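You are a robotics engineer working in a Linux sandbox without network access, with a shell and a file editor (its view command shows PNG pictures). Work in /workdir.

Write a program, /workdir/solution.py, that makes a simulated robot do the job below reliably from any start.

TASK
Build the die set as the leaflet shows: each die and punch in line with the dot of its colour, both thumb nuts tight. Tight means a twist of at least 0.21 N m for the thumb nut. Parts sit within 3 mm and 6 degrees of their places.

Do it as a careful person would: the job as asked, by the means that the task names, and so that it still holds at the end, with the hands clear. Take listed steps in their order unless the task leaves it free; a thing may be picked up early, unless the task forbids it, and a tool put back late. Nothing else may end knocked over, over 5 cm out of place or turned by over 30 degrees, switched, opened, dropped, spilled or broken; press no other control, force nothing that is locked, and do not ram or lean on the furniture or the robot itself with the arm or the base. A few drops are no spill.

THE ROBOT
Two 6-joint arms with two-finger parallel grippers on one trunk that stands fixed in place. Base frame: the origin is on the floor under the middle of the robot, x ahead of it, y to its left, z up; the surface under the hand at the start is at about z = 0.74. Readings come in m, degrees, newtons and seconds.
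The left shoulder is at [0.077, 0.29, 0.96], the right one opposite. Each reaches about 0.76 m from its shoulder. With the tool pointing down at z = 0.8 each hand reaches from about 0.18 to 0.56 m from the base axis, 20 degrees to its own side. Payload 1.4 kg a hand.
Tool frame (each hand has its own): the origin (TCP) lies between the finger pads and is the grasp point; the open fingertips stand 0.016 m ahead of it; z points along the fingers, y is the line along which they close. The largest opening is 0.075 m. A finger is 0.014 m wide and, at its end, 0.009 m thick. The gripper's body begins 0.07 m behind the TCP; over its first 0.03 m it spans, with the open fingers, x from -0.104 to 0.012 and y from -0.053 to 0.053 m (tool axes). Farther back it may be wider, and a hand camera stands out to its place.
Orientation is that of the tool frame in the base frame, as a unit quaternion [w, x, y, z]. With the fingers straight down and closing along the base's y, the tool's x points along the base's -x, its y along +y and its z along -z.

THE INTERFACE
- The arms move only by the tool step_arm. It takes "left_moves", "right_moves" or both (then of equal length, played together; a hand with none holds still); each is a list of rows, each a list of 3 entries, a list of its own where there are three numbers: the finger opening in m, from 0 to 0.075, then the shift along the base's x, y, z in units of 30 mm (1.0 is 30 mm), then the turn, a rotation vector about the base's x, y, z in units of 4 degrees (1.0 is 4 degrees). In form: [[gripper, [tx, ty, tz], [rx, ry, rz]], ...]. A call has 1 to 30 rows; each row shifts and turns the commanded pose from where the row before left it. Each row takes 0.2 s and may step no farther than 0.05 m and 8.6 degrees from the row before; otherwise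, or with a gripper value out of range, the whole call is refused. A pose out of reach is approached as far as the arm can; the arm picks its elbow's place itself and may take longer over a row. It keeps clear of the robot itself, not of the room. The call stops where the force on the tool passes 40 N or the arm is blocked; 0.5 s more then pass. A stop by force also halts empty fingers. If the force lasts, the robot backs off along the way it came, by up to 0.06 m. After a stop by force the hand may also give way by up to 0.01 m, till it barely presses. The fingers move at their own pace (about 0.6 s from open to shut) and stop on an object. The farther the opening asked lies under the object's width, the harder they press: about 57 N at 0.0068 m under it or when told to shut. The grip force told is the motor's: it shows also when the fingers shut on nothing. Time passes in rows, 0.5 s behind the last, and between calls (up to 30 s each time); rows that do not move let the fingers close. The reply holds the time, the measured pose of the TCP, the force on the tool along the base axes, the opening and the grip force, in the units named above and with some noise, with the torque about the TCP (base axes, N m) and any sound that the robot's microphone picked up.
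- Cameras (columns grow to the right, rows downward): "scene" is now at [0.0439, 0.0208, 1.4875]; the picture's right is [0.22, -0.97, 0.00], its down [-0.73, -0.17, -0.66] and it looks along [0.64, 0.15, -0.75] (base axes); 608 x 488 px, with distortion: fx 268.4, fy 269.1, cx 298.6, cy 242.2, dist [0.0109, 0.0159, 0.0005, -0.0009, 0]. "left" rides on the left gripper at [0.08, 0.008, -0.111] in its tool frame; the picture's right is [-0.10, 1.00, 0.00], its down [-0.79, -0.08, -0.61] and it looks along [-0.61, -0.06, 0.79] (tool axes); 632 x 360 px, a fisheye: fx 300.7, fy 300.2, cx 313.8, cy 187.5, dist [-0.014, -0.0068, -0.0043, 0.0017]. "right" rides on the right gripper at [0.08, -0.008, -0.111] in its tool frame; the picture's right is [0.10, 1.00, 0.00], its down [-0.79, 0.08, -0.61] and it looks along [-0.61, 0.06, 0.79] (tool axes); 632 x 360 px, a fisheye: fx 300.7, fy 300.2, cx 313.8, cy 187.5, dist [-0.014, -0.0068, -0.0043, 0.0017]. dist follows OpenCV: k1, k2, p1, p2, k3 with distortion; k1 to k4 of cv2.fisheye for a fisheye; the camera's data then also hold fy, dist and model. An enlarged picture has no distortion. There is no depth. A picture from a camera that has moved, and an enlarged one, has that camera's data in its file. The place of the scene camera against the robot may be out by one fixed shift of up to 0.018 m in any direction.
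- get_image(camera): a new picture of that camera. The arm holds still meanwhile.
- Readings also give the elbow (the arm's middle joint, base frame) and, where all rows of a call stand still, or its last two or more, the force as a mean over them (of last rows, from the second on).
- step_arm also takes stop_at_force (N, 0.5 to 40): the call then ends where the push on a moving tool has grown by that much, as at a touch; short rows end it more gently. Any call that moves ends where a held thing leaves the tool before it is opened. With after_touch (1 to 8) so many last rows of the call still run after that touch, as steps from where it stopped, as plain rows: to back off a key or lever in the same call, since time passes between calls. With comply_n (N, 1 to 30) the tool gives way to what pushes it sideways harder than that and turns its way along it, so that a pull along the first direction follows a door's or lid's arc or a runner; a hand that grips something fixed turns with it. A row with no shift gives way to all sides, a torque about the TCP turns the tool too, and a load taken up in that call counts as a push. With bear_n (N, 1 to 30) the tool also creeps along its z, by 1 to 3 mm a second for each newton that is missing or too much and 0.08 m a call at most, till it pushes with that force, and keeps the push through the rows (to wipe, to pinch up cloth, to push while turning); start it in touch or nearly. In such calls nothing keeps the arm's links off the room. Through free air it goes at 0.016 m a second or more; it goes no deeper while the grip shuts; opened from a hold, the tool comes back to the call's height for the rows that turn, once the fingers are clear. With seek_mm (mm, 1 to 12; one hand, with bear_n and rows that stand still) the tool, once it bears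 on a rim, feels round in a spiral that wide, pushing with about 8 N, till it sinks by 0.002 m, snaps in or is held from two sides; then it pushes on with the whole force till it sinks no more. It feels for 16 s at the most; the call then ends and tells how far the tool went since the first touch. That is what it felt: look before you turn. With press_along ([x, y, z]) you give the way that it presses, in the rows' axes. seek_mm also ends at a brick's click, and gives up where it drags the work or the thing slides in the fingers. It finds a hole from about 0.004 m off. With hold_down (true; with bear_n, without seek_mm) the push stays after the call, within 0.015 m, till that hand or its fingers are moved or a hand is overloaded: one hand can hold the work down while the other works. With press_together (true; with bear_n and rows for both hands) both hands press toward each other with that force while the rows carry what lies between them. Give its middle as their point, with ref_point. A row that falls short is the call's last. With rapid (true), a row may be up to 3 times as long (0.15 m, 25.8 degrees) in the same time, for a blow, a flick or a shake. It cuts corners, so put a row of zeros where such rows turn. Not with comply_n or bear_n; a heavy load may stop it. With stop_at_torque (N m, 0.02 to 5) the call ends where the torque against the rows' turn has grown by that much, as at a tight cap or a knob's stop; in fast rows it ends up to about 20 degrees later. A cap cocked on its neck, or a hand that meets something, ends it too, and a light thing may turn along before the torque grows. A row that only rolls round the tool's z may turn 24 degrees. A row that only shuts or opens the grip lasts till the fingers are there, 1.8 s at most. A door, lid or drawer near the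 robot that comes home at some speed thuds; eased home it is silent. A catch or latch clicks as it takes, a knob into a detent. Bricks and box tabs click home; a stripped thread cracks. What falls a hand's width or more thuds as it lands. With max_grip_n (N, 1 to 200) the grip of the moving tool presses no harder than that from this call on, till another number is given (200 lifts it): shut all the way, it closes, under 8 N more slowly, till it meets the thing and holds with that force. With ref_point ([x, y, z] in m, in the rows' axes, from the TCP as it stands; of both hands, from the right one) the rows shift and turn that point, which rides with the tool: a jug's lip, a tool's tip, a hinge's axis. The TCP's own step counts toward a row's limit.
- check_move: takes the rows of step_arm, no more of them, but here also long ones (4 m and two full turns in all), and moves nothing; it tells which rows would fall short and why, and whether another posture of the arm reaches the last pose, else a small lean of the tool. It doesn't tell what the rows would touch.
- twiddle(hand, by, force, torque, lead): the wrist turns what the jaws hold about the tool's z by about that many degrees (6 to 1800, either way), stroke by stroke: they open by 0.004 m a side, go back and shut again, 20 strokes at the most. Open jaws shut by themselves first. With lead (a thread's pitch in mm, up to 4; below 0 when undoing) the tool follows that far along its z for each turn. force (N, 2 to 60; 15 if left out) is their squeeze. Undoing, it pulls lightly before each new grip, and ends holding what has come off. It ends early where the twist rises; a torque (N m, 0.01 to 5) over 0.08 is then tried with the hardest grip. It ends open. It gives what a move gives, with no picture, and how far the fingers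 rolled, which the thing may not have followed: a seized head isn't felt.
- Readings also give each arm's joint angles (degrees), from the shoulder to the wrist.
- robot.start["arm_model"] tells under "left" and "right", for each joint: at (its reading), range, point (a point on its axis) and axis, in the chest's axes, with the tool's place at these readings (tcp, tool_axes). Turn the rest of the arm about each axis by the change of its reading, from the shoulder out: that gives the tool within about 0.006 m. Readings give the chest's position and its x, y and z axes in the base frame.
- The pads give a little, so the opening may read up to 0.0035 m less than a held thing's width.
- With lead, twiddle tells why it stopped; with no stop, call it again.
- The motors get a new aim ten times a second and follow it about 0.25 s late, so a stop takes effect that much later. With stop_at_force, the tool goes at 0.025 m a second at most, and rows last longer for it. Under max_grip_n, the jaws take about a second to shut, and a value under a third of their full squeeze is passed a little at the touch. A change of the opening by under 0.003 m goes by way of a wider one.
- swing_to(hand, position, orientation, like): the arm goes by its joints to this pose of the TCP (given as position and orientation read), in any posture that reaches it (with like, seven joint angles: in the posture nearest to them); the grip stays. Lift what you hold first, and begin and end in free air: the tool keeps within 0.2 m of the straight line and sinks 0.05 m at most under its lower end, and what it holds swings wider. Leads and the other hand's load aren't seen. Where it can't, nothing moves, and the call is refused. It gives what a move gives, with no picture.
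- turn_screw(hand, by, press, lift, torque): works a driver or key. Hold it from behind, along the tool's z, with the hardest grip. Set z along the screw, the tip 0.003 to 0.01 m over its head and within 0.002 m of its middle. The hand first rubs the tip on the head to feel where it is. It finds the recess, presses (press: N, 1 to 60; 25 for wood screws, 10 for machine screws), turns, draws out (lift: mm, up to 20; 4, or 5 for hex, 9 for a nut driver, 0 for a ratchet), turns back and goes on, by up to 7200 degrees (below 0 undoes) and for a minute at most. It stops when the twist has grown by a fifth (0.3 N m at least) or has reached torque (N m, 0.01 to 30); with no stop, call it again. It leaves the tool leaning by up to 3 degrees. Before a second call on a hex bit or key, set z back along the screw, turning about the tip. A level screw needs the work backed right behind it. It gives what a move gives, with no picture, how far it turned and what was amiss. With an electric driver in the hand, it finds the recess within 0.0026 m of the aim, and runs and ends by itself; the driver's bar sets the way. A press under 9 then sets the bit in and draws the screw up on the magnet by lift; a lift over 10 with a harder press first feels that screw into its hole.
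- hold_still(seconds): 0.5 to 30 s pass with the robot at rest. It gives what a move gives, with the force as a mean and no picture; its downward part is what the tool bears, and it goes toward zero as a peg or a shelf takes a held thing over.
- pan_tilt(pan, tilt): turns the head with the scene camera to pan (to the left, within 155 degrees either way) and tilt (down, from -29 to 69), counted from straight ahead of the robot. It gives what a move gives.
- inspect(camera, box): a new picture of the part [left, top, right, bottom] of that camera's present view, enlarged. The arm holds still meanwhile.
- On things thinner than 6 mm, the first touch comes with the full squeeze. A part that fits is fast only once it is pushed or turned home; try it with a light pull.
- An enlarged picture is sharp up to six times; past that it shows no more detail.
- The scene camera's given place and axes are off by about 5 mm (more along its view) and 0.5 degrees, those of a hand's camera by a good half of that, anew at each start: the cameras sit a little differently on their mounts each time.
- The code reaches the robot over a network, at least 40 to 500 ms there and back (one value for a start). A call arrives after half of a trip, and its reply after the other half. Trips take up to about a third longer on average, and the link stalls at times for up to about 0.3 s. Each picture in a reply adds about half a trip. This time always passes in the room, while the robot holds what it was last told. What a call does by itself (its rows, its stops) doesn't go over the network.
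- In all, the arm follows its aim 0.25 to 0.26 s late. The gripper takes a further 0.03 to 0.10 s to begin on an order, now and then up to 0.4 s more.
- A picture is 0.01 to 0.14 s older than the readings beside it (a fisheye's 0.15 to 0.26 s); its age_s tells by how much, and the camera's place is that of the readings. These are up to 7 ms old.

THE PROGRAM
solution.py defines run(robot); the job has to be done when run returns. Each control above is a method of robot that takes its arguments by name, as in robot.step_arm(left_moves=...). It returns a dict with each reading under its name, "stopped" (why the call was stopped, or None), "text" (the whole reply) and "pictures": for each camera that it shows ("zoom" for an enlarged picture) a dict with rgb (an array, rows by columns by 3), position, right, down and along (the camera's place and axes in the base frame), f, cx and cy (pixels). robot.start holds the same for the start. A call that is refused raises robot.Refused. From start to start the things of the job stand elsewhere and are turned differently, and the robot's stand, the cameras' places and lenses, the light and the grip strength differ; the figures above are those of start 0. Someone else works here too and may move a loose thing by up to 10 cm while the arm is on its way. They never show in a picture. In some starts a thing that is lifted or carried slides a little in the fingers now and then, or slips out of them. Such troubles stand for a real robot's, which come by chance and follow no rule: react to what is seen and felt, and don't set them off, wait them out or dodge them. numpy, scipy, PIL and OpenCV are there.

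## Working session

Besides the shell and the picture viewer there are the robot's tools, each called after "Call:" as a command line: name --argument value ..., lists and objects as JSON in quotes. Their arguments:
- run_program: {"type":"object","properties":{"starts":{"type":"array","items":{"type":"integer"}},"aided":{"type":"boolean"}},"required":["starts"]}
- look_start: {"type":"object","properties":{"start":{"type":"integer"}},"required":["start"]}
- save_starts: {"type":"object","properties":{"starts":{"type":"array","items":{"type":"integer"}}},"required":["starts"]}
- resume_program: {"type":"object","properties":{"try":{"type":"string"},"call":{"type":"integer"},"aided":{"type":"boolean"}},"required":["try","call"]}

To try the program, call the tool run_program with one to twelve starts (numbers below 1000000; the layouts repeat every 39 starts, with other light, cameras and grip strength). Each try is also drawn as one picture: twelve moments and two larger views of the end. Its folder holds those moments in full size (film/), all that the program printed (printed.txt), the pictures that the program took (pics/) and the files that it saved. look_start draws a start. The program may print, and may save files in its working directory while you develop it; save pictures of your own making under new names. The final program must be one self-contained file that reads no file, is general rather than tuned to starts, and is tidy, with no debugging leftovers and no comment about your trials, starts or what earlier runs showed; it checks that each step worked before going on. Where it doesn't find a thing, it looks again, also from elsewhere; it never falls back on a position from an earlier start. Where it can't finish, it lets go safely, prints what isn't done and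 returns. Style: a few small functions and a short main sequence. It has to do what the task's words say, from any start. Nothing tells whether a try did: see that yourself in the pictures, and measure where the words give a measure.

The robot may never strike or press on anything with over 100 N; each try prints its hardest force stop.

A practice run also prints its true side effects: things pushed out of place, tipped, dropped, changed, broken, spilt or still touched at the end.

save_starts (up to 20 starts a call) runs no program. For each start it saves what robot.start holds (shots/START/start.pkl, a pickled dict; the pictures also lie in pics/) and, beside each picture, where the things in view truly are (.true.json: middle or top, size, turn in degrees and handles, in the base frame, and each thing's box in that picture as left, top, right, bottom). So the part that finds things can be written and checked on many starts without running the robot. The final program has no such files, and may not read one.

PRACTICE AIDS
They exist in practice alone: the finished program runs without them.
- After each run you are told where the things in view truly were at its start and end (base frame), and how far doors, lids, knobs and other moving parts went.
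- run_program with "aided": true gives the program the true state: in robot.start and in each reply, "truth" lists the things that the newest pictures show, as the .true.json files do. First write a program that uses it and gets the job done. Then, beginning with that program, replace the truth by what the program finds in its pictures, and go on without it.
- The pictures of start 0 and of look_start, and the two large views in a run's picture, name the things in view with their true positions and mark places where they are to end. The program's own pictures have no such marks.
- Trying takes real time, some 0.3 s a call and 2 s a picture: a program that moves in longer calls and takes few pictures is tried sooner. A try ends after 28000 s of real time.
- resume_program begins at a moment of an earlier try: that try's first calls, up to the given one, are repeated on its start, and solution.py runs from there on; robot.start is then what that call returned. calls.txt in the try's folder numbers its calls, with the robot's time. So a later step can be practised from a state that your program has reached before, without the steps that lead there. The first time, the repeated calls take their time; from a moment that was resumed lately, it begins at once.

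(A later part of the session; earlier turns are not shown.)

```bash
cd /workdir && cat src/40* src/50*
```

```text
# ---------------------------------------------------------------- fitting shapes to pictures

BENCH_RGB = np.array([85, 125, 110])
PAINTS = {  # ranges of hue, saturation and brightness, with the bench balanced to BENCH_RGB
    "bench": ((140, 180), (0.2, 0.45), (0.15, 1)),
    "green": ((105, 148), (0.27, 1), (0.15, 1)),
    "red": ((-25, 11), (0.28, 1), (0.15, 1)),
    "yellow": ((36, 65), (0.3, 1), (0.3, 1)),
    "blue": ((205, 238), (0.42, 1), (0.2, 1)),
    "purple": ((243, 300), (0.25, 1), (0.08, 1)),
    "orange": ((10, 33), (0.6, 1), (0.25, 1)),
    "bronze": ((12, 95), (0.25, 1), (0.05, 1)),
    "black": ((180, 300), (0, 0.6), (0, 0.45)),
    "silver": ((185, 300), (0, 0.45), (0.25, 1)),
}
Fit = namedtuple("Fit", "score pose information pull")
NO_FIT = Fit(0.0, None, None, None)


def camera_pose(picture):
    sides = np.array([picture["right"], picture["down"], picture["along"]]).T
    return make_pose(picture["position"], Rotation.from_matrix(sides))


def hidden(points, eye, bodies):
    """Which points cannot be seen from the eye; each body is given by its planes."""
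    planes = np.array(bodies)
    at_eye = planes[..., :3] @ eye + planes[..., 3] + 0.3 * MM
    slope = np.tensordot(points - eye, planes[..., :3], (1, 2))
    crossing = -at_eye / np.where(slope == 0, 1e-12, slope)
    enters = np.where(slope < 0, crossing, 0).max(2)
    leaves = np.where(slope < 0, 1, crossing).min(2)
    return (enters < np.minimum(leaves, 1)).any(1)


def window_mean(images, numbers, pixels, reach):
    """The mean of the windows round these pixels, each cut from its own half-size image."""
    total = np.zeros((2 * reach + 1, 2 * reach + 1), np.float32)
    for number, (u, v) in zip(numbers, (pixels / 2 - reach).round().astype(int).tolist()):
        top, left = max(-v, 0), max(-u, 0)
        window = images[number][v + top:max(v + len(total), 0), u + left:max(u + len(total), 0)]
        total[top:top + window.shape[0], left:left + window.shape[1]] += window
    return total / len(pixels)


class View:
    """A picture without distortion, and the frame of its camera."""

    def __init__(self, rgb, focal, centre, camera):
        self.rgb, self.focal, self.centre, self.camera = rgb, focal, np.array(centre), camera
        self.size, self.masks = np.array(rgb.shape[1::-1]), {}
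        self.image = cv2.GaussianBlur(255 * (rgb.astype(np.float32) / 255) ** 0.75, (0, 0), 0.7)

    def project(self, points):
        return self.centre + self.focal * points[..., :2] / np.maximum(points[..., 2:], 0.01)

    def on_level(self, pixels, z):
        """Where the rays through these pixels meet the height z."""
        pose = self.camera.pose
        rays = np.c_[(pixels - self.centre) / self.focal, np.ones(len(pixels))] @ pose[:3, :3].T
        return pose[:3, 3] + rays * (z - pose[Z, 3]) / rays[:, 2:]

    def shows(self, points, bodies):
        pixels = self.project(points)
        return ((pixels > 3) & (pixels < self.size - 4)).all(1) & ~hidden(points, np.zeros(3), bodies)

    @cached_property
    def hsv(self):
        smooth = cv2.GaussianBlur(self.rgb.astype(np.float32) / 255, (0, 0), 0.8)
        hue, saturation, value = cv2.split(cv2.cvtColor(smooth, cv2.COLOR_RGB2HSV))
        bench = (np.abs(hue - 160) < 22) & (np.abs(saturation - 0.32) < 0.12) & (value > 0.2)
        if bench.mean() > 0.03:
            gain = BENCH_RGB / 255 / np.median(smooth[bench][::7], axis=0)
            smooth *= gain / gain.mean() * np.clip(gain.mean(), 0.7, 1.3)
        return cv2.split(cv2.cvtColor(np.minimum(smooth, 1), cv2.COLOR_RGB2HSV))

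    def mask(self, paint):
        if paint not in self.masks:
            ((low, high), saturations, values), (hue, saturation, value) = PAINTS[paint], self.hsv
            fits = ((hue >= low) & (hue <= high)) | (hue >= low + 360)
            if saturations[0] == 0:
                fits |= saturation < 0.14
            for channel, (least, most) in ((saturation, saturations), (value, values)):
                fits &= (channel >= least) & (channel <= most)
            self.masks[paint] = fits.astype(np.uint8)
        return self.masks[paint]

    @cached_property
    def ridges(self):
        """At half size and for eight directions, how near each pixel is to an edge across it."""
        small = cv2.resize(self.image, None, fx=0.5, fy=0.5, interpolation=cv2.INTER_AREA)
        dx, dy = (cv2.Sobel(small, cv2.CV_32F, *order) / 8 for order in ((1, 0), (0, 1)))
        across = [norm(dx * float(np.cos(a)) + dy * float(np.sin(a)), axis=2) for a in np.arange(8) * np.pi / 8]
        maps = []
        for k in range(8):
            strength = np.maximum(across[k] - across[k - 4], 0)
            near = cv2.GaussianBlur(cv2.dilate(strength / (strength + 6), np.ones((3, 3))), (0, 0), 1)
            maps.append(near - 0.7 * cv2.blur(near, (21, 21)))
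        return maps

    def edges_near(self, pixels, normals, reach):
        """For each pixel, the place and strength of the likeliest edge along its normal."""
        steps = np.arange(-reach - 1, reach + 1.1, 0.5)
        probes = pixels[:, None] + steps[:, None] * normals[:, None]
        tangents = normals[:, None, ::-1] * [1, -1]
        profile = sum(cv2.remap(self.image, (probes + aside * tangents).astype(np.float32), None, cv2.INTER_LINEAR,
                                borderMode=cv2.BORDER_REPLICATE) for aside in (-1, 0, 1)) / 3
        slope, steps = norm(profile[:, 2:] - profile[:, :-2], axis=2), steps[2:-2]
        before, here, after = slope[:, :-2], slope[:, 1:-1], slope[:, 2:]
        worth = np.sqrt(here) * (here >= before) * (here >= after) * np.exp(-0.7 * (steps / reach) ** 2)
        best = np.arange(len(pixels)), worth.argmax(1)
        bend = np.minimum(before[best] - 2 * here[best] + after[best], -1e-6)
        offsets = steps[best[1]] + np.clip(0.25 * (before[best] - after[best]) / bend, -0.5, 0.5)
        return pixels + offsets[:, None] * normals, here[best] * (worth[best] > 0)


def as_view(picture, camera):
    return View(picture["rgb"], picture["f"], (picture["cx"], picture["cy"]), camera)


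class Fitter:
    """Fits a shape to a view. Poses are in the camera's frame: the guess, nudged by root @ whims."""
    EDGE_SLACK, SHARP = 0.15 * MM, 3.0

    def __init__(self, view, shape, paint, guess, doubt, bodies):
        self.view, self.shape, self.paint, self.guess, self.bodies = view, shape, paint, guess, bodies
        spreads, ways = np.linalg.eigh(doubt)
        self.root = ways * np.sqrt(np.maximum(spreads, 0))
        self.choose_edges(np.zeros(6))

    def pose(self, whims):
        return nudge(self.guess, self.root @ whims)

    def visible(self, pose, points):
        own = [solid.planes @ inv(pose) for solid in self.shape.solids]
        return self.view.shows(carry(pose, points), self.bodies + own)

    def choose_edges(self, whims):
        pose = self.pose(whims)
        points, tangents, numbers = self.shape.outline(inv(pose)[:3, 3])
        shown = self.visible(pose, points)
        self.points, self.tangents = points[shown], tangents[shown]
        self.members = numbers[shown, None] == np.unique(numbers[shown])
        return len(self.points) >= 12

    def linearise(self, whims):
        """The edge points' pixels and normals, and how far a twist moves them along these."""
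        pose = self.pose(whims)
        points = carry(pose, self.points)
        pixels = self.view.project(points)
        along = self.view.project(points + 0.1 * MM * self.tangents @ pose[:3, :3].T) - pixels
        normals = along[:, ::-1] * [1, -1] / (norm(along, axis=1, keepdims=True) + 1e-12)
        depth = points[:, 2:]
        push = self.view.focal / depth * np.c_[normals, -(normals * points[:, :2]).sum(1, keepdims=True) / depth]
        return pixels, normals, np.c_[push, np.cross(points - pose[:3, 3], push)]

    def solve(self, whims, targets, trust, scale):
        """Robust steps that draw the edge points to their targets; each edge may be a little off as a whole."""
        slack = 0.15 + self.EDGE_SLACK * self.view.focal / self.guess[Z, 3]
        share = self.members @ np.minimum(1, 10 / self.members.sum(0))
        unknowns = np.r_[whims, np.zeros(self.members.shape[1])]
        for step in range(4):
            pixels, normals, jacobian = self.linearise(unknowns[:6])
            design = np.c_[jacobian @ self.root, slack * self.members]
            misses = ((targets - pixels) * normals).sum(1) - design[:, 6:] @ unknowns[6:]
            weights = trust * share / (1 + (misses / (scale * (2 if step == 0 else 1))) ** 2) / scale ** 2
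            normal = design.T @ (design * weights[:, None]) + np.eye(len(unknowns))
            change = np.linalg.solve(normal, design.T @ (weights * misses) - unknowns)
            unknowns, misses = unknowns + change, misses - design @ change
        full = np.c_[jacobian, design[:, 6:]]
        inner = full.T @ (full * weights[:, None])
        information = inner[:6, :6] - inner[:6, 6:] @ np.linalg.solve(normal[6:, 6:], inner[6:, :6])
        seen = np.c_[jacobian, design[:, 6:]].T @ (weights * (misses + design @ unknowns))
        pull = seen[:6] - inner[:6, 6:] @ np.linalg.solve(normal[6:, 6:], seen[6:])
        return unknowns, misses, information, pull

    def refine(self, whims, reach):
        noise = 0.3 + 0.04 * MM * self.view.focal / self.guess[Z, 3]
        for step, span in enumerate(np.geomspace(reach, 2 + 2 * noise, 5)):
            if step in (0, 3) and not self.choose_edges(whims):
                return NO_FIT
            targets, strengths = self.view.edges_near(*self.linearise(whims)[:2], span)
            trust = strengths ** 2 / (strengths ** 2 + (1.5 * self.SHARP) ** 2)
            scale = noise if step == 4 else max(noise, span / 4)
            unknowns, misses, information, pull = self.solve(whims, targets, trust, scale)
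            whims = unknowns[:6]
        held = (strengths > self.SHARP) & (np.abs(misses) < 1.6 * noise)
        score = held.mean() - 0.004 * whims @ whims - 0.02 * np.mean(unknowns[6:] ** 2)
        return Fit(score * min(1.0, self.paint_share(self.pose(whims)) / 0.5), self.pose(whims), information, pull)

    def painted(self, pose):
        return self.shape.painted[self.visible(pose, self.shape.painted) & bool(self.paint)]

    def paint_share(self, pose):
        pixels = self.view.project(carry(pose, self.painted(pose))).round().astype(int)
        return self.view.mask(self.paint)[pixels[:, 1], pixels[:, 0]].mean() if len(pixels) else 1.0

    def votes(self, whims, reach, painted):
        """How well the outline matches for each shift of it, in steps of two pixels."""
        pixels, normals, _ = self.linearise(whims)
        ways = np.round(np.arctan2(normals[:, 1], normals[:, 0]) * 8 / np.pi).astype(int) % 8
        votes = window_mean(self.view.ridges, ways, pixels, reach)
        if len(painted):
            spots = self.view.project(carry(self.pose(whims), painted))
            votes += 0.4 * window_mean([self.view.mask(self.paint)[::2, ::2]], [0] * len(spots), spots, reach)
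        return pixels, votes

    def starts(self, slides, count):
        """The likeliest poses when the guess may be far off; slides maps whims to the shift in the picture."""
        reach = int(min(1.7 * norm(slides, 2), 90)) + 2
        steps = np.moveaxis(np.mgrid[-reach:reach + 1, -reach:reach + 1][::-1], 0, -1) * 2.0
        penalty = 0.006 * (steps @ inv(slides @ slides.T + 4 * np.eye(2)) * steps).sum(2)
        unslide = np.eye(6) - np.linalg.pinv(slides) @ slides
        found, painted = [], self.painted(self.guess)
        for whims in np.r_[np.zeros((1, 6)), np.random.default_rng(0).normal(size=(count, 6)) * 1.2] @ unslide:
            pixels, votes = self.votes(whims, reach, painted)
            votes = votes - penalty - 0.003 * whims @ whims
            best = np.unravel_index(votes.argmax(), votes.shape)
            found.append((votes[best], whims + np.linalg.pinv(slides) @ steps[best], pixels + steps[best]))
        found.sort(key=lambda entry: -entry[0])
        return [self.solve(whims, targets, 1.0, 3.0)[0][:6] for _, whims, targets in found[:1 + min(count // 8, 2)]]

    def run(self):
        if len(self.points) < 12:
            return NO_FIT
        _, normals, jacobian = self.linearise(np.zeros(6))
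        moves = jacobian @ self.root
        spread = np.sqrt((moves ** 2).sum(1).mean())
        starts = [np.zeros(6)]
        if spread > 2:
            slides = np.linalg.solve(normals.T @ normals + 0.1 * np.eye(2), normals.T @ moves)
            warp = np.sqrt(((moves - normals @ slides) ** 2).sum(1).mean())
            starts = self.starts(slides, int(min(warp ** 2, 50)))
        return max((self.refine(whims, np.clip(3 + 2 * spread, 4, 7)) for whims in starts), key=lambda fit: fit.score)


# ---------------------------------------------------------------- the bench and what is on it

COLOURS = ("green", "red", "yellow", "blue")
KIT = ([("base", "silver"), ("holder", "silver"), ("punch plate", "silver"), ("stripper plate", "black"),
        ("top plate", "orange")] + list(product(("die", "punch"), COLOURS))
       + 2 * [("spacer", "bronze"), ("spring", "purple"), ("nut", "black")])
STAND = box((-200, 168), (-430, 430), (860, 892))
GOOD_FIT, SURE_FIT = 0.45, 0.62
Rest = namedtuple("Rest", "parent local spread")


def is_flat(thing):
    return thing.kind.endswith("plate") or thing.kind in ("base", "holder")


def is_over(flat, point):
    return (np.abs(carry(inv(flat.pose), point[None])[0, :2]) < flat.shape.solids[0].corners[:, :2].max(0)).all()


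def on_floor(shape, attitude, z):
    """The attitude, raised or lowered till the shape rests at the height z."""
    return shift(z=z - carry(attitude, shape.corners)[:, Z].min()) @ attitude


class World:
    def __init__(self):
        self.belief, self.arms, self.furniture = Belief(), [], [STAND]
        self.kit = [Thing(self.belief, kind, paint) for kind, paint in KIT]
        self.base, self.holder = self.kit[:2]
        self.leaflet, self.rack = Thing(self.belief, "leaflet", "bench"), Thing(self.belief, "rack")
        self.head, self.bench = Frame(self.belief), None

    def things(self):
        return [thing for thing in self.kit + [self.leaflet, self.rack] if thing.found]

    def parts(self, kind, paint=None):
        return [thing for thing in self.kit if thing.kind == kind and paint in (None, thing.paint)]

    def solids(self, but):
        """(solid, pose) pairs for the furniture and all things but one."""
        poses = [(self.furniture, np.eye(4))] + [(t.shape.solids, t.pose) for t in self.things() if t is not but]
        return [(solid, pose) for solids, pose in poses for solid in solids]

    def bodies(self, origin, but):
        """The planes of all that can block the sight, in the frame of the origin."""
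        hands = [(solid, pose) for arm in self.arms for pose in [arm.tool.pose] for solid in arm.blinds()]
        return [solid.planes @ inv(pose) @ origin for solid, pose in self.solids(but) + hands]

    def fit(self, view, thing, bodies=None, slack=np.zeros((6, 1))):
        guess, jacobian = thing.seen_from(view.camera)
        added = jacobian[:, thing.slot] @ slack
        doubt = jacobian @ self.belief.cov @ jacobian.T + added @ added.T
        return Fitter(view, thing.shape, thing.paint, guess, doubt,
                      bodies or self.bodies(view.camera.pose, thing)).run()

    def accept(self, view, thing, fit):
        self.belief.learn(thing.seen_from(view.camera)[1], fit.information, fit.pull)

    def observe(self, view, thing, slack=None):
        """Corrects the belief by the thing's edges; tells whether it was seen. It may have moved by the slack."""
        fit = self.fit(view, thing)
        if slack is not None and fit.score < 0.75:
            moved = self.fit(view, thing, slack=slack)
            if moved.score > max(fit.score + 0.12, GOOD_FIT + 0.05):
                fit = moved
                thing.loosen(slack)
        if fit.score > GOOD_FIT:
            self.accept(view, thing, fit)
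        return fit.score > GOOD_FIT

    def set_bench(self, view):
        """Finds the bench as the largest patch of its colour, and with it the wall and the leaflet."""
        mask = cv2.morphologyEx(view.mask("bench"), cv2.MORPH_OPEN, np.ones((3, 3)))
        patches = cv2.findContours(mask, cv2.RETR_EXTERNAL, cv2.CHAIN_APPROX_NONE)[0]
        if mask.mean() < 0.02:
            raise Trouble("the bench is not in sight")
        middle, (length, depth), yaw = footprint(view.on_level(max(patches, key=cv2.contourArea)[:, 0], BENCH_Z))
        self.bench = shift(*middle, BENCH_Z) @ turn(Z, yaw % np.pi - np.pi / 2)
        self.bench_half = np.array([depth, length]) / 2
        back = depth / 2 / MM
        self.furniture = [STAND] + [Solid(carry(self.bench, solid.corners) / MM) for solid in (
            box((-back - 5, back + 5), (-1200, 1200), (-30, 0)), box((back - 5, 600), (-1200, 1200), (0, 700)))]
        self.leaflet.put(None, self.bench @ shift(-0.01), sigmas([15, 40, 0], [0, 0, 1.5]))
        self.leaflet.found = True

    def on_bench(self, points, margin=0.0):
        return (np.abs(carry(inv(self.bench), points)[..., :2]) < self.bench_half - margin).all(-1)

    def patches(self, view, thing):
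        """Outlines of what has the thing's paint and is not explained by something else."""
        mask, to_camera = view.mask(thing.paint).copy(), inv(view.camera.pose)

        def outline(pose, corners):
            return cv2.convexHull(view.project(carry(to_camera @ pose, corners)).astype(np.int32))

        over_bench = box(*np.outer(self.bench_half / MM, (-1, 1)), (0, 40)).corners
        mask &= cv2.fillConvexPoly(np.zeros_like(mask), outline(self.bench, over_bench), 1)
        for other in self.things():
            inside = cv2.fillConvexPoly(np.zeros_like(mask), outline(other.pose, other.shape.solids[0].corners), 1)
            if other is self.leaflet or other.paint == thing.paint or cv2.mean(mask, inside)[0] > 0.3:
                mask[inside > 0] = 0
        mask = cv2.morphologyEx(mask, cv2.MORPH_CLOSE, np.ones((3, 3)))
        mask = cv2.morphologyEx(mask, cv2.MORPH_OPEN, np.ones((9, 9) if is_flat(thing) else (3, 3)))
        return [patch[:, 0] for patch in cv2.findContours(mask, cv2.RETR_EXTERNAL, cv2.CHAIN_APPROX_NONE)[0]]

    def flat_rests(self, view, thing, patch):
        loose = thing.kind.endswith("plate")
        for z in BENCH_Z + MM * np.array([0, RAIL_TOP] if loose else [0]):
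            middle, _, yaw = footprint(view.on_level(patch, z + thing.shape.solids[0].corners[:, Z].max()))
            for flip in (0, np.pi) if thing is self.base else (0,):
                yield Rest(None, shift(*middle, z) @ turn(Z, yaw + flip),
                           sigmas([8, 8, 4], [7, 4, 4]) if loose else sigmas([10, 10, 0], [0, 0, 4]))

    def round_rests(self, view, thing, patch, upright):
        spot = cv2.convexHull(patch)[:, 0]
        spot = np.array([cv2.minEnclosingCircle(spot)[0]])
        painted = thing.shape.solids[0].corners.mean(0)[None]
        if upright and thing.kind in ("die", "punch") and self.holder.found:
            for x, y in HOLDER_SEATS:
                seat = shift(x * MM, y * MM, HOLDER_TOP * MM - thing.shape.drums[0].foot * MM)
                head = carry(self.holder.pose @ seat, painted)
                if norm(view.on_level(spot, head[0, Z]) - head) < 10 * MM:
                    yield Rest(self.holder, seat, sigmas([0.5, 0.5, 0.3], [0.5, 0.5, 0]))
        attitudes = [np.eye(4)] if upright else [turn(X, np.pi)] + [
            turn(Z, yaw) @ turn(Y, np.pi / 2) for yaw in np.arange(12) * np.pi / 6]
        flats = [other for other in self.things() if is_flat(other)]
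        for attitude, floor in product(attitudes, [None] + flats):
            level = carry(floor.pose, floor.shape.solids[0].corners)[:, Z].max() if floor else BENCH_Z
            pose = on_floor(thing.shape, attitude, level)
            head = carry(pose, painted)[0]
            pose = shift(*view.on_level(spot, head[Z])[0] - head) @ pose
            below = [flat for flat in flats if is_over(flat, pose[:3, 3])]
            if (floor in below) if floor else not {self.base, self.holder} & set(below):
                lying = abs(attitude[Z, Z]) < 0.5
                yield Rest(None, pose, sigmas([3, 3, 1], [3, 3, 10]) if lying else sigmas([3, 3, 0], 0))

    def best_rest(self, view, thing, rests):
        """Of (patch, rest) pairs, the rest whose edges fit the view best."""
        best, bodies = (NO_FIT, None), self.bodies(view.camera.pose, thing)
        for patch, rest in rests:
            thing.put(*rest)
            corners = view.project(carry(thing.seen_from(view.camera)[0], thing.shape.solids[0].corners))
            share = cv2.contourArea(patch) / cv2.contourArea(cv2.convexHull(corners.astype(np.float32)))
            if 0.25 < share < 2.2:
                self.anchor(thing, view.camera)
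                fit = self.fit(view, thing, bodies)
                fit = fit._replace(score=fit.score - 0.15 * max(0.0, abs(np.log(share)) - 0.2))
                best = max(best, (fit, rest), key=lambda pair: pair[0].score)
        return best

    def anchor(self, thing, camera):
        """Lets a thing that was placed by a picture share the errors of that picture's camera."""
        if thing.parent is None:
            pose, drift = camera.locate()
            ray = thing.local[:3, 3] - pose[:3, 3]
            along_level = np.diag([1.0, 1, 1, 0, 0, 1])
            along_level[:3, Z] -= ray / ray[Z]
            change = np.eye(Belief.SIZE)
            change[thing.slot] += along_level @ lever(ray) @ drift
            self.belief.cov = change @ self.belief.cov @ change.T

    def search(self, view, thing):
        """Looks for the thing all over the view, however it lies."""
        thing.found = False
        patches = self.patches(view, thing)
        if is_flat(thing):
            fit, rest = self.best_rest(view, thing, [(p, r) for p in patches for r in self.flat_rests(view, thing, p)])
        else:
            fit, rest = NO_FIT, None
            for upright in (True, False):
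                if fit.score < SURE_FIT:
                    rests = [(p, r) for p in patches for r in self.round_rests(view, thing, p, upright)]
                    other, its_rest = self.best_rest(view, thing, rests)
                    if other.score > fit.score + (0 if upright else 0.1):
                        fit, rest = other, its_rest
        if fit.score > GOOD_FIT:
            thing.put(*rest)
            self.anchor(thing, view.camera)
            self.accept(view, thing, fit)
            thing.found = True
        return fit

    def find_rack(self, view):
        """The rack is looked for under the stripper plate."""
        pose = self.parts("stripper plate")[0].pose
        self.rack.put(None, shift(*pose[:2, 3], BENCH_Z) @ turn(Z, heading(pose)), sigmas([5, 10, 0], [0, 0, 2]))
        self.anchor(self.rack, view.camera)
        self.rack.found = self.observe(view, self.rack)

    def read_dots(self, view):
        """The colours of the base's dots, along its x."""
        def share(colour, x):
            pixels = view.project(carry(self.base.seen_from(view.camera)[0], ring(3, BASE_TOP, x, DOT_ROW)[0]))
            return view.mask(colour)[tuple(pixels.round().astype(int).T[::-1])].mean()

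        shares = {(colour, x): share(colour, x) for colour, x in product(COLOURS, STATIONS)}
        order = max(permutations(COLOURS), key=lambda colours: sum(map(shares.get, zip(colours, STATIONS))))
        if sorted(map(shares.get, zip(order, STATIONS)))[1] < 0.3:
            raise Trouble("the dots on the base cannot be read")
        return dict(zip(order, STATIONS))


def footprint(points):
    """The middle, the long and the short side, and the long side's heading of the rectangle round the points."""
    middle, sides, angle = cv2.minAreaRect(points[:, :2].astype(np.float32))
    return middle, sorted(sides, reverse=True), (angle + 90 * (sides[0] < sides[1])) * DEG


def mosaic(pictures, camera, focal=1000):
    """Joins enlarged pictures that were taken from one place."""
    spans = np.array([[(corner - np.array([p["cx"], p["cy"]])) * focal / p["f"]
                       for corner in (0, np.array(p["rgb"].shape[1::-1]) - 1)] for p in pictures])
    centre = -np.floor(spans[:, 0].min(0))
    rgb = np.zeros((*np.ceil(spans[:, 1].max(0) + centre).astype(int)[::-1], 3), np.uint8)
    for picture, (start, _) in zip(pictures, spans):
        cv2.warpAffine(picture["rgb"], np.c_[np.eye(2) * focal / picture["f"], start + centre], rgb.shape[1::-1], rgb,
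                       cv2.INTER_LINEAR, cv2.BORDER_TRANSPARENT)
    return View(rgb, focal, centre, camera)
```

```bash
cd /workdir && cat src/60* src/70*
```

```text
# ---------------------------------------------------------------- moving an arm

PARKED = np.array([-85, -10, 110, 80, 90, 0]) * DEG
JOINT_LAG = np.array([0.25, 0.2, 0.2, 0.33, 0.38, 0.35]) * DEG
LAG_BY_LOAD = np.array([0, 0.056, 0.045, 0.1, 0.1, 0.1]) * DEG
FULL_OPENING = 75 * MM


@cache
def hand_cloud(opening):
    """Balls (x, y, z, radius) that stand for the gripper, with the opening in mm."""
    tips, roots = zip(*(finger(side, opening) for side in (-1, 1)))
    groups = [(tips, 5 * MM, 0), (roots, 9 * MM, 1 * MM), ([PALM], 9 * MM, 2 * MM), ([CAMERA_HOUSING], 11 * MM, 2 * MM)]
    balls = [[*point, radius] for solids, spacing, radius in groups for s in solids for point in s.skin(spacing)]
    return np.array(balls + [[-0.044, 0, z, 0.04] for z in (-0.11, -0.14, -0.17)])


def clearances(points, radii, solids, reach=25 * MM):
    """For each set of balls and each solid near any of them, the distance between them, up to the reach."""
    rows, grown = [np.full(len(points), reach)], reach + radii
    low, high = (points - grown[:, None]).min(1), (points + grown[:, None]).max(1)
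    for solid, pose in solids:
        corners = carry(pose, solid.corners)
        least, most = corners.min(0), corners.max(0)
        sets = np.flatnonzero(((low < most) & (high > least)).all(1))
        if len(sets):
            near = np.ones((len(sets), len(radii)), bool)
            for axis in (X, Y, Z):
                near &= np.abs(points[sets, :, axis] - (least + most)[axis] / 2) < (most - least)[axis] / 2 + grown
            which, ball = np.nonzero(near)
            planes = solid.planes @ inv(pose)
            distances = (planes[:, :3] @ points[sets[which], ball].T + planes[:, 3:]).max(0) - radii[ball]
            rows.append(np.full(len(points), reach))
            np.minimum.at(rows[-1], sets[which], distances)
    return np.array(rows).T


class Arm:
    def __init__(self, robot, world, name):
        self.robot, self.world, self.name, self.side = robot, world, name, SIDES[name]
        self.aim, self.moves = self.read_pose(robot.start), 4
        self.tool = Tool(world.belief, self.side, self.read_joints(robot.start))
        self.lens = robot.start["pictures"][name]
        self.camera = Frame(world.belief, self.tool, inv(self.aim) @ camera_pose(self.lens), sigmas(3, 0.35))
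        self.opening = self.width = FULL_OPENING
        self.held = None

    def read_pose(self, reply):
        w, x, y, z = reply[f"{self.name}_orientation"]
        return make_pose(reply[f"{self.name}_position"], Rotation.from_quat([x, y, z, w]))

    def read_joints(self, reply):
        """The joint readings, made finer by the reading of the tool's pose."""
        q = np.delete(reply[f"{self.name}_joint angles"], 2) * DEG
        frames, weights = links(self.side, q), 0.03 * DEG / sigmas(0.05, 0.07)
        twists = joint_twists(self.side, frames) * weights[:, None]
        rest = gap(self.read_pose(reply), frames[-1]) * weights
        return q + np.linalg.solve(twists.T @ twists + np.eye(6), twists.T @ rest)

    def read(self, reply):
        self.tool.moved(self.read_joints(reply))
        self.width = reply[f"{self.name}_width"]

    def resume(self, reply):
        """Goes on from where a call that ends by itself has left the hand."""
        self.read(reply)
        self.aim, self.moves = self.read_pose(reply), 0

    def blinds(self):
        opening = round(self.width / MM)
        return [PALM, *finger(-1, opening), *finger(1, opening)]

    def rows_to(self, poses):
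        """Rows that lead the aim through the poses, in steps that the robot takes without rounding."""
        rows, grain = [], sigmas(0.1, 0.01)
        for pose in poses:
            step = gap(pose, self.aim)
            for left in range(int(max(norm(step[:3]) / (49 * MM), norm(step[3:]) / (8.4 * DEG))) + 1, 0, -1):
                step = (gap(pose, self.aim) / left / grain).round() * grain
                rows.append([float(self.opening), (step[:3] / 0.03).tolist(), (step[3:] / (4 * DEG)).tolist()])
                self.aim = nudge(self.aim, step)
        return rows

    def send(self, poses):
        rows = self.rows_to(poses)
        for first in range(0, len(rows), 30):
            reply = self.robot.step_arm(**{f"{self.name}_moves": rows[first:first + 30]})
            if reply["stopped"]:
                self.resume(reply)
                raise Trouble(f"the {self.name} arm {reply['stopped']}")
            self.read(reply)

    def lag(self, q):
        """How far friction lets each joint trail its aim."""
        return JOINT_LAG + LAG_BY_LOAD * np.abs(gravity_torques(self.side, links(self.side, q)))

    def follow(self, path, stride, free=True):
        """Leads the joints along the path, aiming ahead by their lag; free moves show where the aim truly is."""
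        start, last = self.tool.q, path[-1] - path[max(len(path) - 4, 0)]
        lead = self.lag(path[-1]) * np.sign(last) * (np.abs(last) > 0.05 * DEG)
        aims = np.vstack([joints_for(self.side, self.aim)[0], path[1:] + lead])
        aims = np.clip(aims, *(JOINT_RANGE + [0.3 * DEG, -0.3 * DEG]).T)
        aims[:, 2] = np.maximum(aims[:, 2], FOREARM_BEND + DEG)
        poses = links(self.side, spaced(self.side, aims, stride))[-1]
        self.send([*poses[1:], poses[-1]])
        if free:
            strain, lag = aims[-1] - self.tool.q, self.lag(self.tool.q)
            slid = (np.abs(self.tool.q - start) > 0.4 * DEG) & (lead != 0)
            surplus = strain - np.where(slid, lead, np.clip(strain, -lag, lag))
            self.aim = links(self.side, aims[-1] - surplus / min(self.moves + 1, 5))[-1]
            self.moves += slid.sum() > 2

    def joints_to(self, pose):
        rough = self.tool.exact_joints(pose, self.tool.way)
        return self.tool.exact_joints(pose, np.clip(self.tool.way + (rough - self.tool.q) / (0.25 * DEG), -1, 1))

    def slide(self, pose, stride=15 * MM, free=True):
        """Moves the tool along a straight line to the pose."""
        here, end = self.tool.pose, self.joints_to(pose)
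        twist = gap(pose, here)
        shares = np.linspace(0, 1, int(norm(twist[:3]) / (8 * MM)) + 2)
        path = self.tool.rough_joints(np.array([nudge(here, twist * share) for share in shares]))[0]
        path += np.outer(1 - shares, self.tool.q - path[0]) + np.outer(shares, end - path[-1])
        self.follow(path, stride, free)

    def miss(self, pose, point):
        """How far a point of the tool is from where the pose would have it."""
        return (carry(pose, point[None]) - carry(self.tool.pose, point[None]))[0]

    def settle(self, pose, across, up=1.5 * MM, point=np.zeros(3), tries=5):
        """Brings the tool to the pose, within the given distances across and up."""
        for _ in range(tries):
            miss = self.miss(pose, point)
            if norm(miss[:2]) < across and abs(miss[Z]) < up and norm(gap(pose, self.tool.pose)[3:]) < 1.2 * DEG:
                return True
            self.slide(pose)
        return False

    def rise(self, height, stride=15 * MM):
        self.slide(shift(z=height) @ self.tool.pose, stride)

    def grip(self, opening):
        self.opening = opening
        self.send([self.aim])

    def room(self, path, solids):
        """The least distance of the arm and its load from the solids, at each of these joint readings."""
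        frames = links(self.side, path + self.world.belief.mean[self.tool.offset])
        balls = hand_cloud(round((self.width if self.held else max(self.opening, self.width)) / MM))
        if self.held:
            load = carry(self.held.seen_from(self.tool)[0], self.held.shape.skin)
            balls = np.vstack([balls, np.c_[load, np.zeros(len(load))]])
        tools = self.tool.locate(path[-1], np.zeros(6))[0] @ inv(frames[-1][-1]) @ frames[-1]
        limbs = np.stack([frames[3][:, :3, 3] * share + frames[2][:, :3, 3] * (1 - share) for share in (1, 0.7)], 1)
        points = np.concatenate([carry(tools, balls[:, :3]), limbs], 1)
        return clearances(points, np.r_[balls[:, 3], 0.045, 0.045], solids).min(1)

    def ladder(self, q):
        """Joint readings from q upward in steps of 20 mm: straight up, or as nearly so as the arm can."""
        rungs, limits = [q], (JOINT_RANGE + [3 * DEG, -3 * DEG]).T
        for _ in range(8):
            frames = links(self.side, rungs[-1])
            q, reach = joints_for(self.side, shift(z=20 * MM) @ frames[-1])
            if reach < 4 * MM or (np.clip(q, *limits) != q).any():
                twists = joint_twists(self.side, frames) * np.array([1, 1, 1, 0.1, 0.1, 0.1])[:, None]
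                wish = np.r_[20 * MM * (np.array([0, 0, 1]) - 0.25 * frames[0][:3, X]), 0, 0, 0]
                q = rungs[-1] + np.linalg.solve(twists.T @ twists + 0.001 * np.eye(6), twists.T @ wish)
            rungs.append(np.clip(q, *limits))
        return rungs

    def travel(self, goal):
        """Goes by the joints to these readings, on the lowest way that is clear."""
        solids, start = self.world.solids(self.held), self.tool.q
        ends, ascent, descent = self.room(np.array([start, goal]), solids), self.ladder(start), self.ladder(goal)
        best = (-np.inf, None)
        for first, second in sorted(product((0, 2, 4, 6, 8), repeat=2), key=sum):
            path = spaced(self.side, np.array(ascent[:first + 1] + descent[second::-1]), 12 * MM)
            places = links(self.side, path)[-1][:, :3, 3]
            from_ends = norm(places[:, None, :2] - places[[0, -1], :2], axis=2)
            wanted = np.minimum((ends - 3 * MM + 0.4 * from_ends).min(1), 22 * MM)
            best = max(best, ((self.room(path, solids) - wanted).min(), path), key=lambda way: way[0])
            if best[0] >= 0:
                break
        if best[0] < -10 * MM:
            raise Trouble(f"there is no clear way for the {self.name} arm")
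        self.follow(best[1], 32 * MM if self.held else 42 * MM)

    def park(self):
        if np.abs(self.tool.q - PARKED).max() > 3 * DEG:
            self.travel(PARKED)

    def view(self, points, least=190):
        """An enlarged picture round these points of the base frame."""
        rays = carry(inv(self.camera.pose), points)
        aside = norm(rays[:, :2], axis=1, keepdims=True) + 1e-9
        pixels = [self.lens["cx"], self.lens["cy"]] + self.lens["f"] * np.arctan2(aside, rays[:, 2:]) * rays[:, :2] / aside
        size = np.array(self.lens["rgb"].shape[1::-1]) - 1
        pixels = np.clip(pixels, 0, size)
        half = np.clip(np.ptp(pixels, axis=0).max() + 30, least, size.min()) / 2
        middle = np.clip((pixels.min(0) + pixels.max(0)) / 2, half, size - half)
        area = np.r_[middle - half, middle + half].round().astype(int).tolist()
        return as_view(self.robot.inspect(camera=self.name, box=area)["pictures"]["zoom"], self.camera)

    def see_fingers(self):
        """Learns from the open fingers' outline how the camera sits on the hand."""
        view = self.view(carry(self.tool.pose, box((0, 1), (-45, 45), (-10, 20)).corners))
        guess, jacobian = self.tool.seen_from(self.camera)
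        fit = Fitter(view, FINGER_OUTLINES, None, guess, self.tool.doubt(self.camera), []).run()
        if fit.score > SURE_FIT:
            self.world.belief.learn(jacobian, fit.information, fit.pull)
        return fit.score > SURE_FIT


def spaced(side, path, stride):
    """The joint path in even rows, none of which takes the tool farther than the stride or 7.5 degrees."""
    shares = np.linspace(0, len(path) - 1, 8 * len(path) + 17)
    fine = np.array([np.interp(shares, np.arange(len(path)), column) for column in path.T]).T
    poses = links(side, fine)[-1]
    shifts = norm(np.diff(poses[:, :3, 3], axis=0), axis=1)
    turns = norm(np.diff(poses[:, :3, :3], axis=0), axis=(1, 2)) / np.sqrt(2)
    rows = np.r_[0, np.cumsum(np.maximum(shifts / stride, turns / (7.5 * DEG)) + 1e-9)]
    marks = np.linspace(0, rows[-1], int(rows[-1]) + 2)
    return np.array([np.interp(marks, rows, column) for column in fine.T]).T


# ---------------------------------------------------------------- choosing grasps

DOWN = turn(Y, np.pi)
SPINS = turn(Z, np.arange(0, 360, 10) * DEG)
TILTS = np.array([-45, -30, -20, -10, 0, 10, 20, 28, 35, 42, 48, 54]) * DEG
TIP_HEIGHT = {"die": 14.5, "punch": 53, "spacer": 5, "spring": 18, "nut": 7}
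HOVER, PICK_GAP, RELEASE_GAP = 40 * MM, 14 * MM, 9 * MM
SIGHT_LINE = np.c_[np.linspace([80, 0, -112], [16, 0, -14], 14), np.full(14, -2)] * MM

# A place for a part, in a frame: it meets its hole or pin `entry` above the pose, and may be let go `drop` above it.
Goal = namedtuple("Goal", "frame pose entry drop")
Move = namedtuple("Move", "cost arm grasp goal")
NO_MOVE = Move(np.inf, None, None, None)


def is_round(thing):
    return not is_flat(thing)


def grip_width(thing):
    return np.ptp(thing.shape.solids[0].corners[:, Y]) / (np.cos(15 * DEG) if is_round(thing) else 1)


def symmetries(thing):
    return SPINS if is_round(thing) else SPINS[::18]


def placed(goal):
    return (goal.frame.pose if goal.frame else np.eye(4)) @ goal.pose


def tool_at(tilt, roll, width):
    """The tool tilted about its closing line and rolled, with the lowest corner of its pads over the origin."""
    attitude = turn(X, roll) @ turn(Y, -tilt) @ DOWN
    corner = 6.5 * MM * np.clip(tilt / (45 * DEG), -1, 1)
    tip = carry(attitude, np.array([[corner - 0.5 * MM, 0, 16.5 * MM]]))[0]
    sunk = (6.5 * MM - abs(corner)) * abs(np.sin(tilt)) - 0.5 * width * abs(np.sin(roll))
    return shift(*-tip + [0, 0, sunk]) @ attitude


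def grasps(thing, pose):
    """Tool poses in the thing's frame, each with its variants by symmetry, and what each costs."""
    if is_flat(thing):
        options = list(product(TILTS[[0, 1, 2, 4, 6, 8, 10]], np.array([0, -9, 9, -17, 17]) * DEG,
                               np.array([0, -15, 15, -28, 28, -68, 68]) * MM))
        middle = thing.shape.height / 2
        poses = [shift(offset, 0, middle) @ turn(X, roll) @ shift(z=min(-middle + 2 * MM, -3.5 * MM))
                 @ tool_at(tilt, 0, 0) for tilt, roll, offset in options]
        costs = [(tilt / (30 * DEG)) ** 2 + (roll / (5 * DEG)) ** 2 + (offset / (22 * MM)) ** 2
                 for tilt, roll, offset in options]
        return symmetries(thing) @ np.array(poses)[:, None], np.array(costs)
    tools = np.array([tool_at(tilt, 0, 0) for tilt in TILTS])
    costs = (TILTS / (28 * DEG)) ** 2
    if lean(pose) < 30 * DEG:
        return SPINS @ shift(z=TIP_HEIGHT[thing.kind] * MM) @ tools[:, None], costs
    head = carry(pose, thing.shape.solids[0].corners)
    foot = shift(*head.mean(0)[:2], max(head[:, Z].min() + 2.5 * MM, head.mean(0)[Z] - 7 * MM))
    if lean(pose) > 150 * DEG:
        return inv(pose) @ foot @ SPINS @ tools[:, None], costs
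    along = np.arctan2(pose[Y, Z], pose[X, Z]) + np.array([0, np.pi])
    return (inv(pose) @ foot @ turn(Z, along)[:, None] @ tools).reshape(-1, 1, 4, 4), np.tile(costs, 2)


def strain(arm, tools, lift):
    """How near the arm comes to its limits, at these tool poses and the lift above them."""
    worst = 0
    for poses in (tools, shift(z=lift) @ tools):
        q, reach = arm.tool.rough_joints(poses)
        spare = np.minimum(q - JOINT_RANGE[:, 0], JOINT_RANGE[:, 1] - q)
        cost = 12 * MM / np.maximum(reach, 1e-6) + (4 * DEG / np.maximum(spare, 1e-6)).sum(-1)
        worst = np.maximum(worst, np.where((reach > 3 * MM) & (spare > 2 * DEG).all(-1), cost, np.inf))
    return worst


def crowding(tools, opening, solids):
    """How near the gripper comes to the solids at these poses; they must leave the camera its view."""
    balls = np.vstack([hand_cloud(round(opening / MM)), SIGHT_LINE])
    gaps = clearances(carry(tools.astype(np.float32), balls[:, :3].astype(np.float32)), balls[:, 3], solids)
    return np.where(gaps.min(1) > 1.2 * MM, (3 * MM / np.maximum(gaps, 1e-6) - 0.12).sum(1), np.inf)


def pose_costs(arm, tools, lift, opening, solids):
    """Strain and crowding; without solids, the strain alone."""
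    costs = strain(arm, tools, lift)
    if solids and np.isfinite(costs).any():
        costs[np.isfinite(costs)] += crowding(tools[np.isfinite(costs)], opening, solids)
    return costs


def lift_for(thing):
    """How far a thing is raised when it is picked."""
    return max(HOVER, thing.shape.drums[0].foot * MM + 15 * MM if is_round(thing) else 0)


def release_costs(arm, thing, holds, goal, solids):
    """For tool poses in the thing's frame: the cost of each variant at the goal, and the height to let go at."""
    tools = placed(goal) @ symmetries(thing) @ holds[:, None]
    costs, heights = np.full(tools.shape[:2], np.inf), np.zeros(tools.shape[:2])
    for height in np.linspace(0, goal.drop, 4 if goal.drop and solids else 1):
        rest = costs > 6
        new = pose_costs(arm, shift(z=height) @ tools[rest], goal.entry + 15 * MM - height,
                         grip_width(thing) + RELEASE_GAP, solids) + 2 * height / max(goal.drop, MM)
        heights[rest] = np.where(new < costs[rest], height, heights[rest])
        costs[rest] = np.minimum(costs[rest], new)
    return costs, heights


class Picks:
    """The ways to pick a thing from a pose with one arm."""

    def __init__(self, arm, thing, pose, solids):
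        variants, own = grasps(thing, pose)
        costs = pose_costs(arm, pose @ variants, lift_for(thing), grip_width(thing) + PICK_GAP, solids) + own[:, None]
        order = [i for i in np.argsort(costs.min(1)) if np.isfinite(costs[i].min())][:24]
        self.arm, self.thing = arm, thing
        self.holds, self.costs = variants[order, costs[order].argmin(1)], costs[order].min(1)

    def to(self, goal, solids):
        if not len(self.costs):
            return NO_MOVE
        costs = self.costs + release_costs(self.arm, self.thing, self.holds, goal, solids)[0].min(1)
        if goal.entry:
            costs += (lean(DOWN @ self.holds) / (22 * DEG)) ** 2
            costs[np.abs(self.holds[:, Z, Y]) > np.sin(10 * DEG)] = np.inf
        return Move(costs.min(), self.arm, self.holds[costs.argmin()], goal)


def cheapest(moves):
    return min(moves, key=lambda move: move.cost)


def rest_stops(world, thing):
    """Free places on the bench where the thing can be set down to be picked anew."""
    grid = np.array(list(product(*(np.arange(-half, half, 30 * MM) for half in world.bench_half), [0])))
    spots = carry(world.bench, grid)
    spots = spots[world.on_bench(spots, 45 * MM)]
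    attitudes = [turn(Z, yaw * DEG) for yaw in (0, 45, 90, 135)] if is_flat(thing) else [np.eye(4)]
    if is_round(thing) and lean(thing.pose) > 60 * DEG:
        attitudes += [turn(Z, yaw * DEG) @ turn(Y, np.pi / 2) for yaw in (0, 90, 180, 270)]
    others = [(solid, pose) for solid, pose in world.solids(thing) if solid not in world.furniture]
    for attitude in attitudes[thing.kind == "punch":]:
        poses = shift(*spots.T) @ on_floor(thing.shape, attitude, 0)
        points = carry(poses, thing.shape.skin[::3])
        free = clearances(points, np.zeros(points.shape[1]), others, 30 * MM).min(1) >= 30 * MM
        free &= world.on_bench(points, 25 * MM).all(1)
        yield from (Goal(None, pose, 0.0, 0.0) for pose in poses[free])


def next_move(world, thing, goal, stops=()):
    """The move that takes the thing to its goal, or to a stop from which it is easier to get there."""
    solids = world.solids(thing)
    picks = [Picks(arm, thing, thing.pose, solids) for arm in world.arms]
    best = cheapest(pick.to(goal, solids) for pick in picks)
    if best.cost < 11:
        return best

    def by_way_of(stop, solids):
        first = cheapest(pick.to(stop, solids) for pick in picks)
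        if first.cost == np.inf:
            return first
        second = cheapest(Picks(arm, thing, placed(stop), solids).to(goal, solids) for arm in world.arms)
        return first._replace(cost=first.cost + min(second.cost, 40 + 10 * lean(stop.pose)) + 1)

    stops = [*stops, *rest_stops(world, thing)]
    chosen = np.random.default_rng(0).permutation(len(stops))[:70]
    hopes = sorted((by_way_of(stops[i], None) for i in chosen), key=lambda move: move.cost)
    for count, hope in enumerate(hopes[:12]):
        if hope.cost < best.cost and (count < 4 or best.cost > 25):
            best = cheapest([best, by_way_of(hope.goal, solids)])
    if best.cost == np.inf:
        raise Trouble(f"the {thing} cannot be reached")
    return best
```

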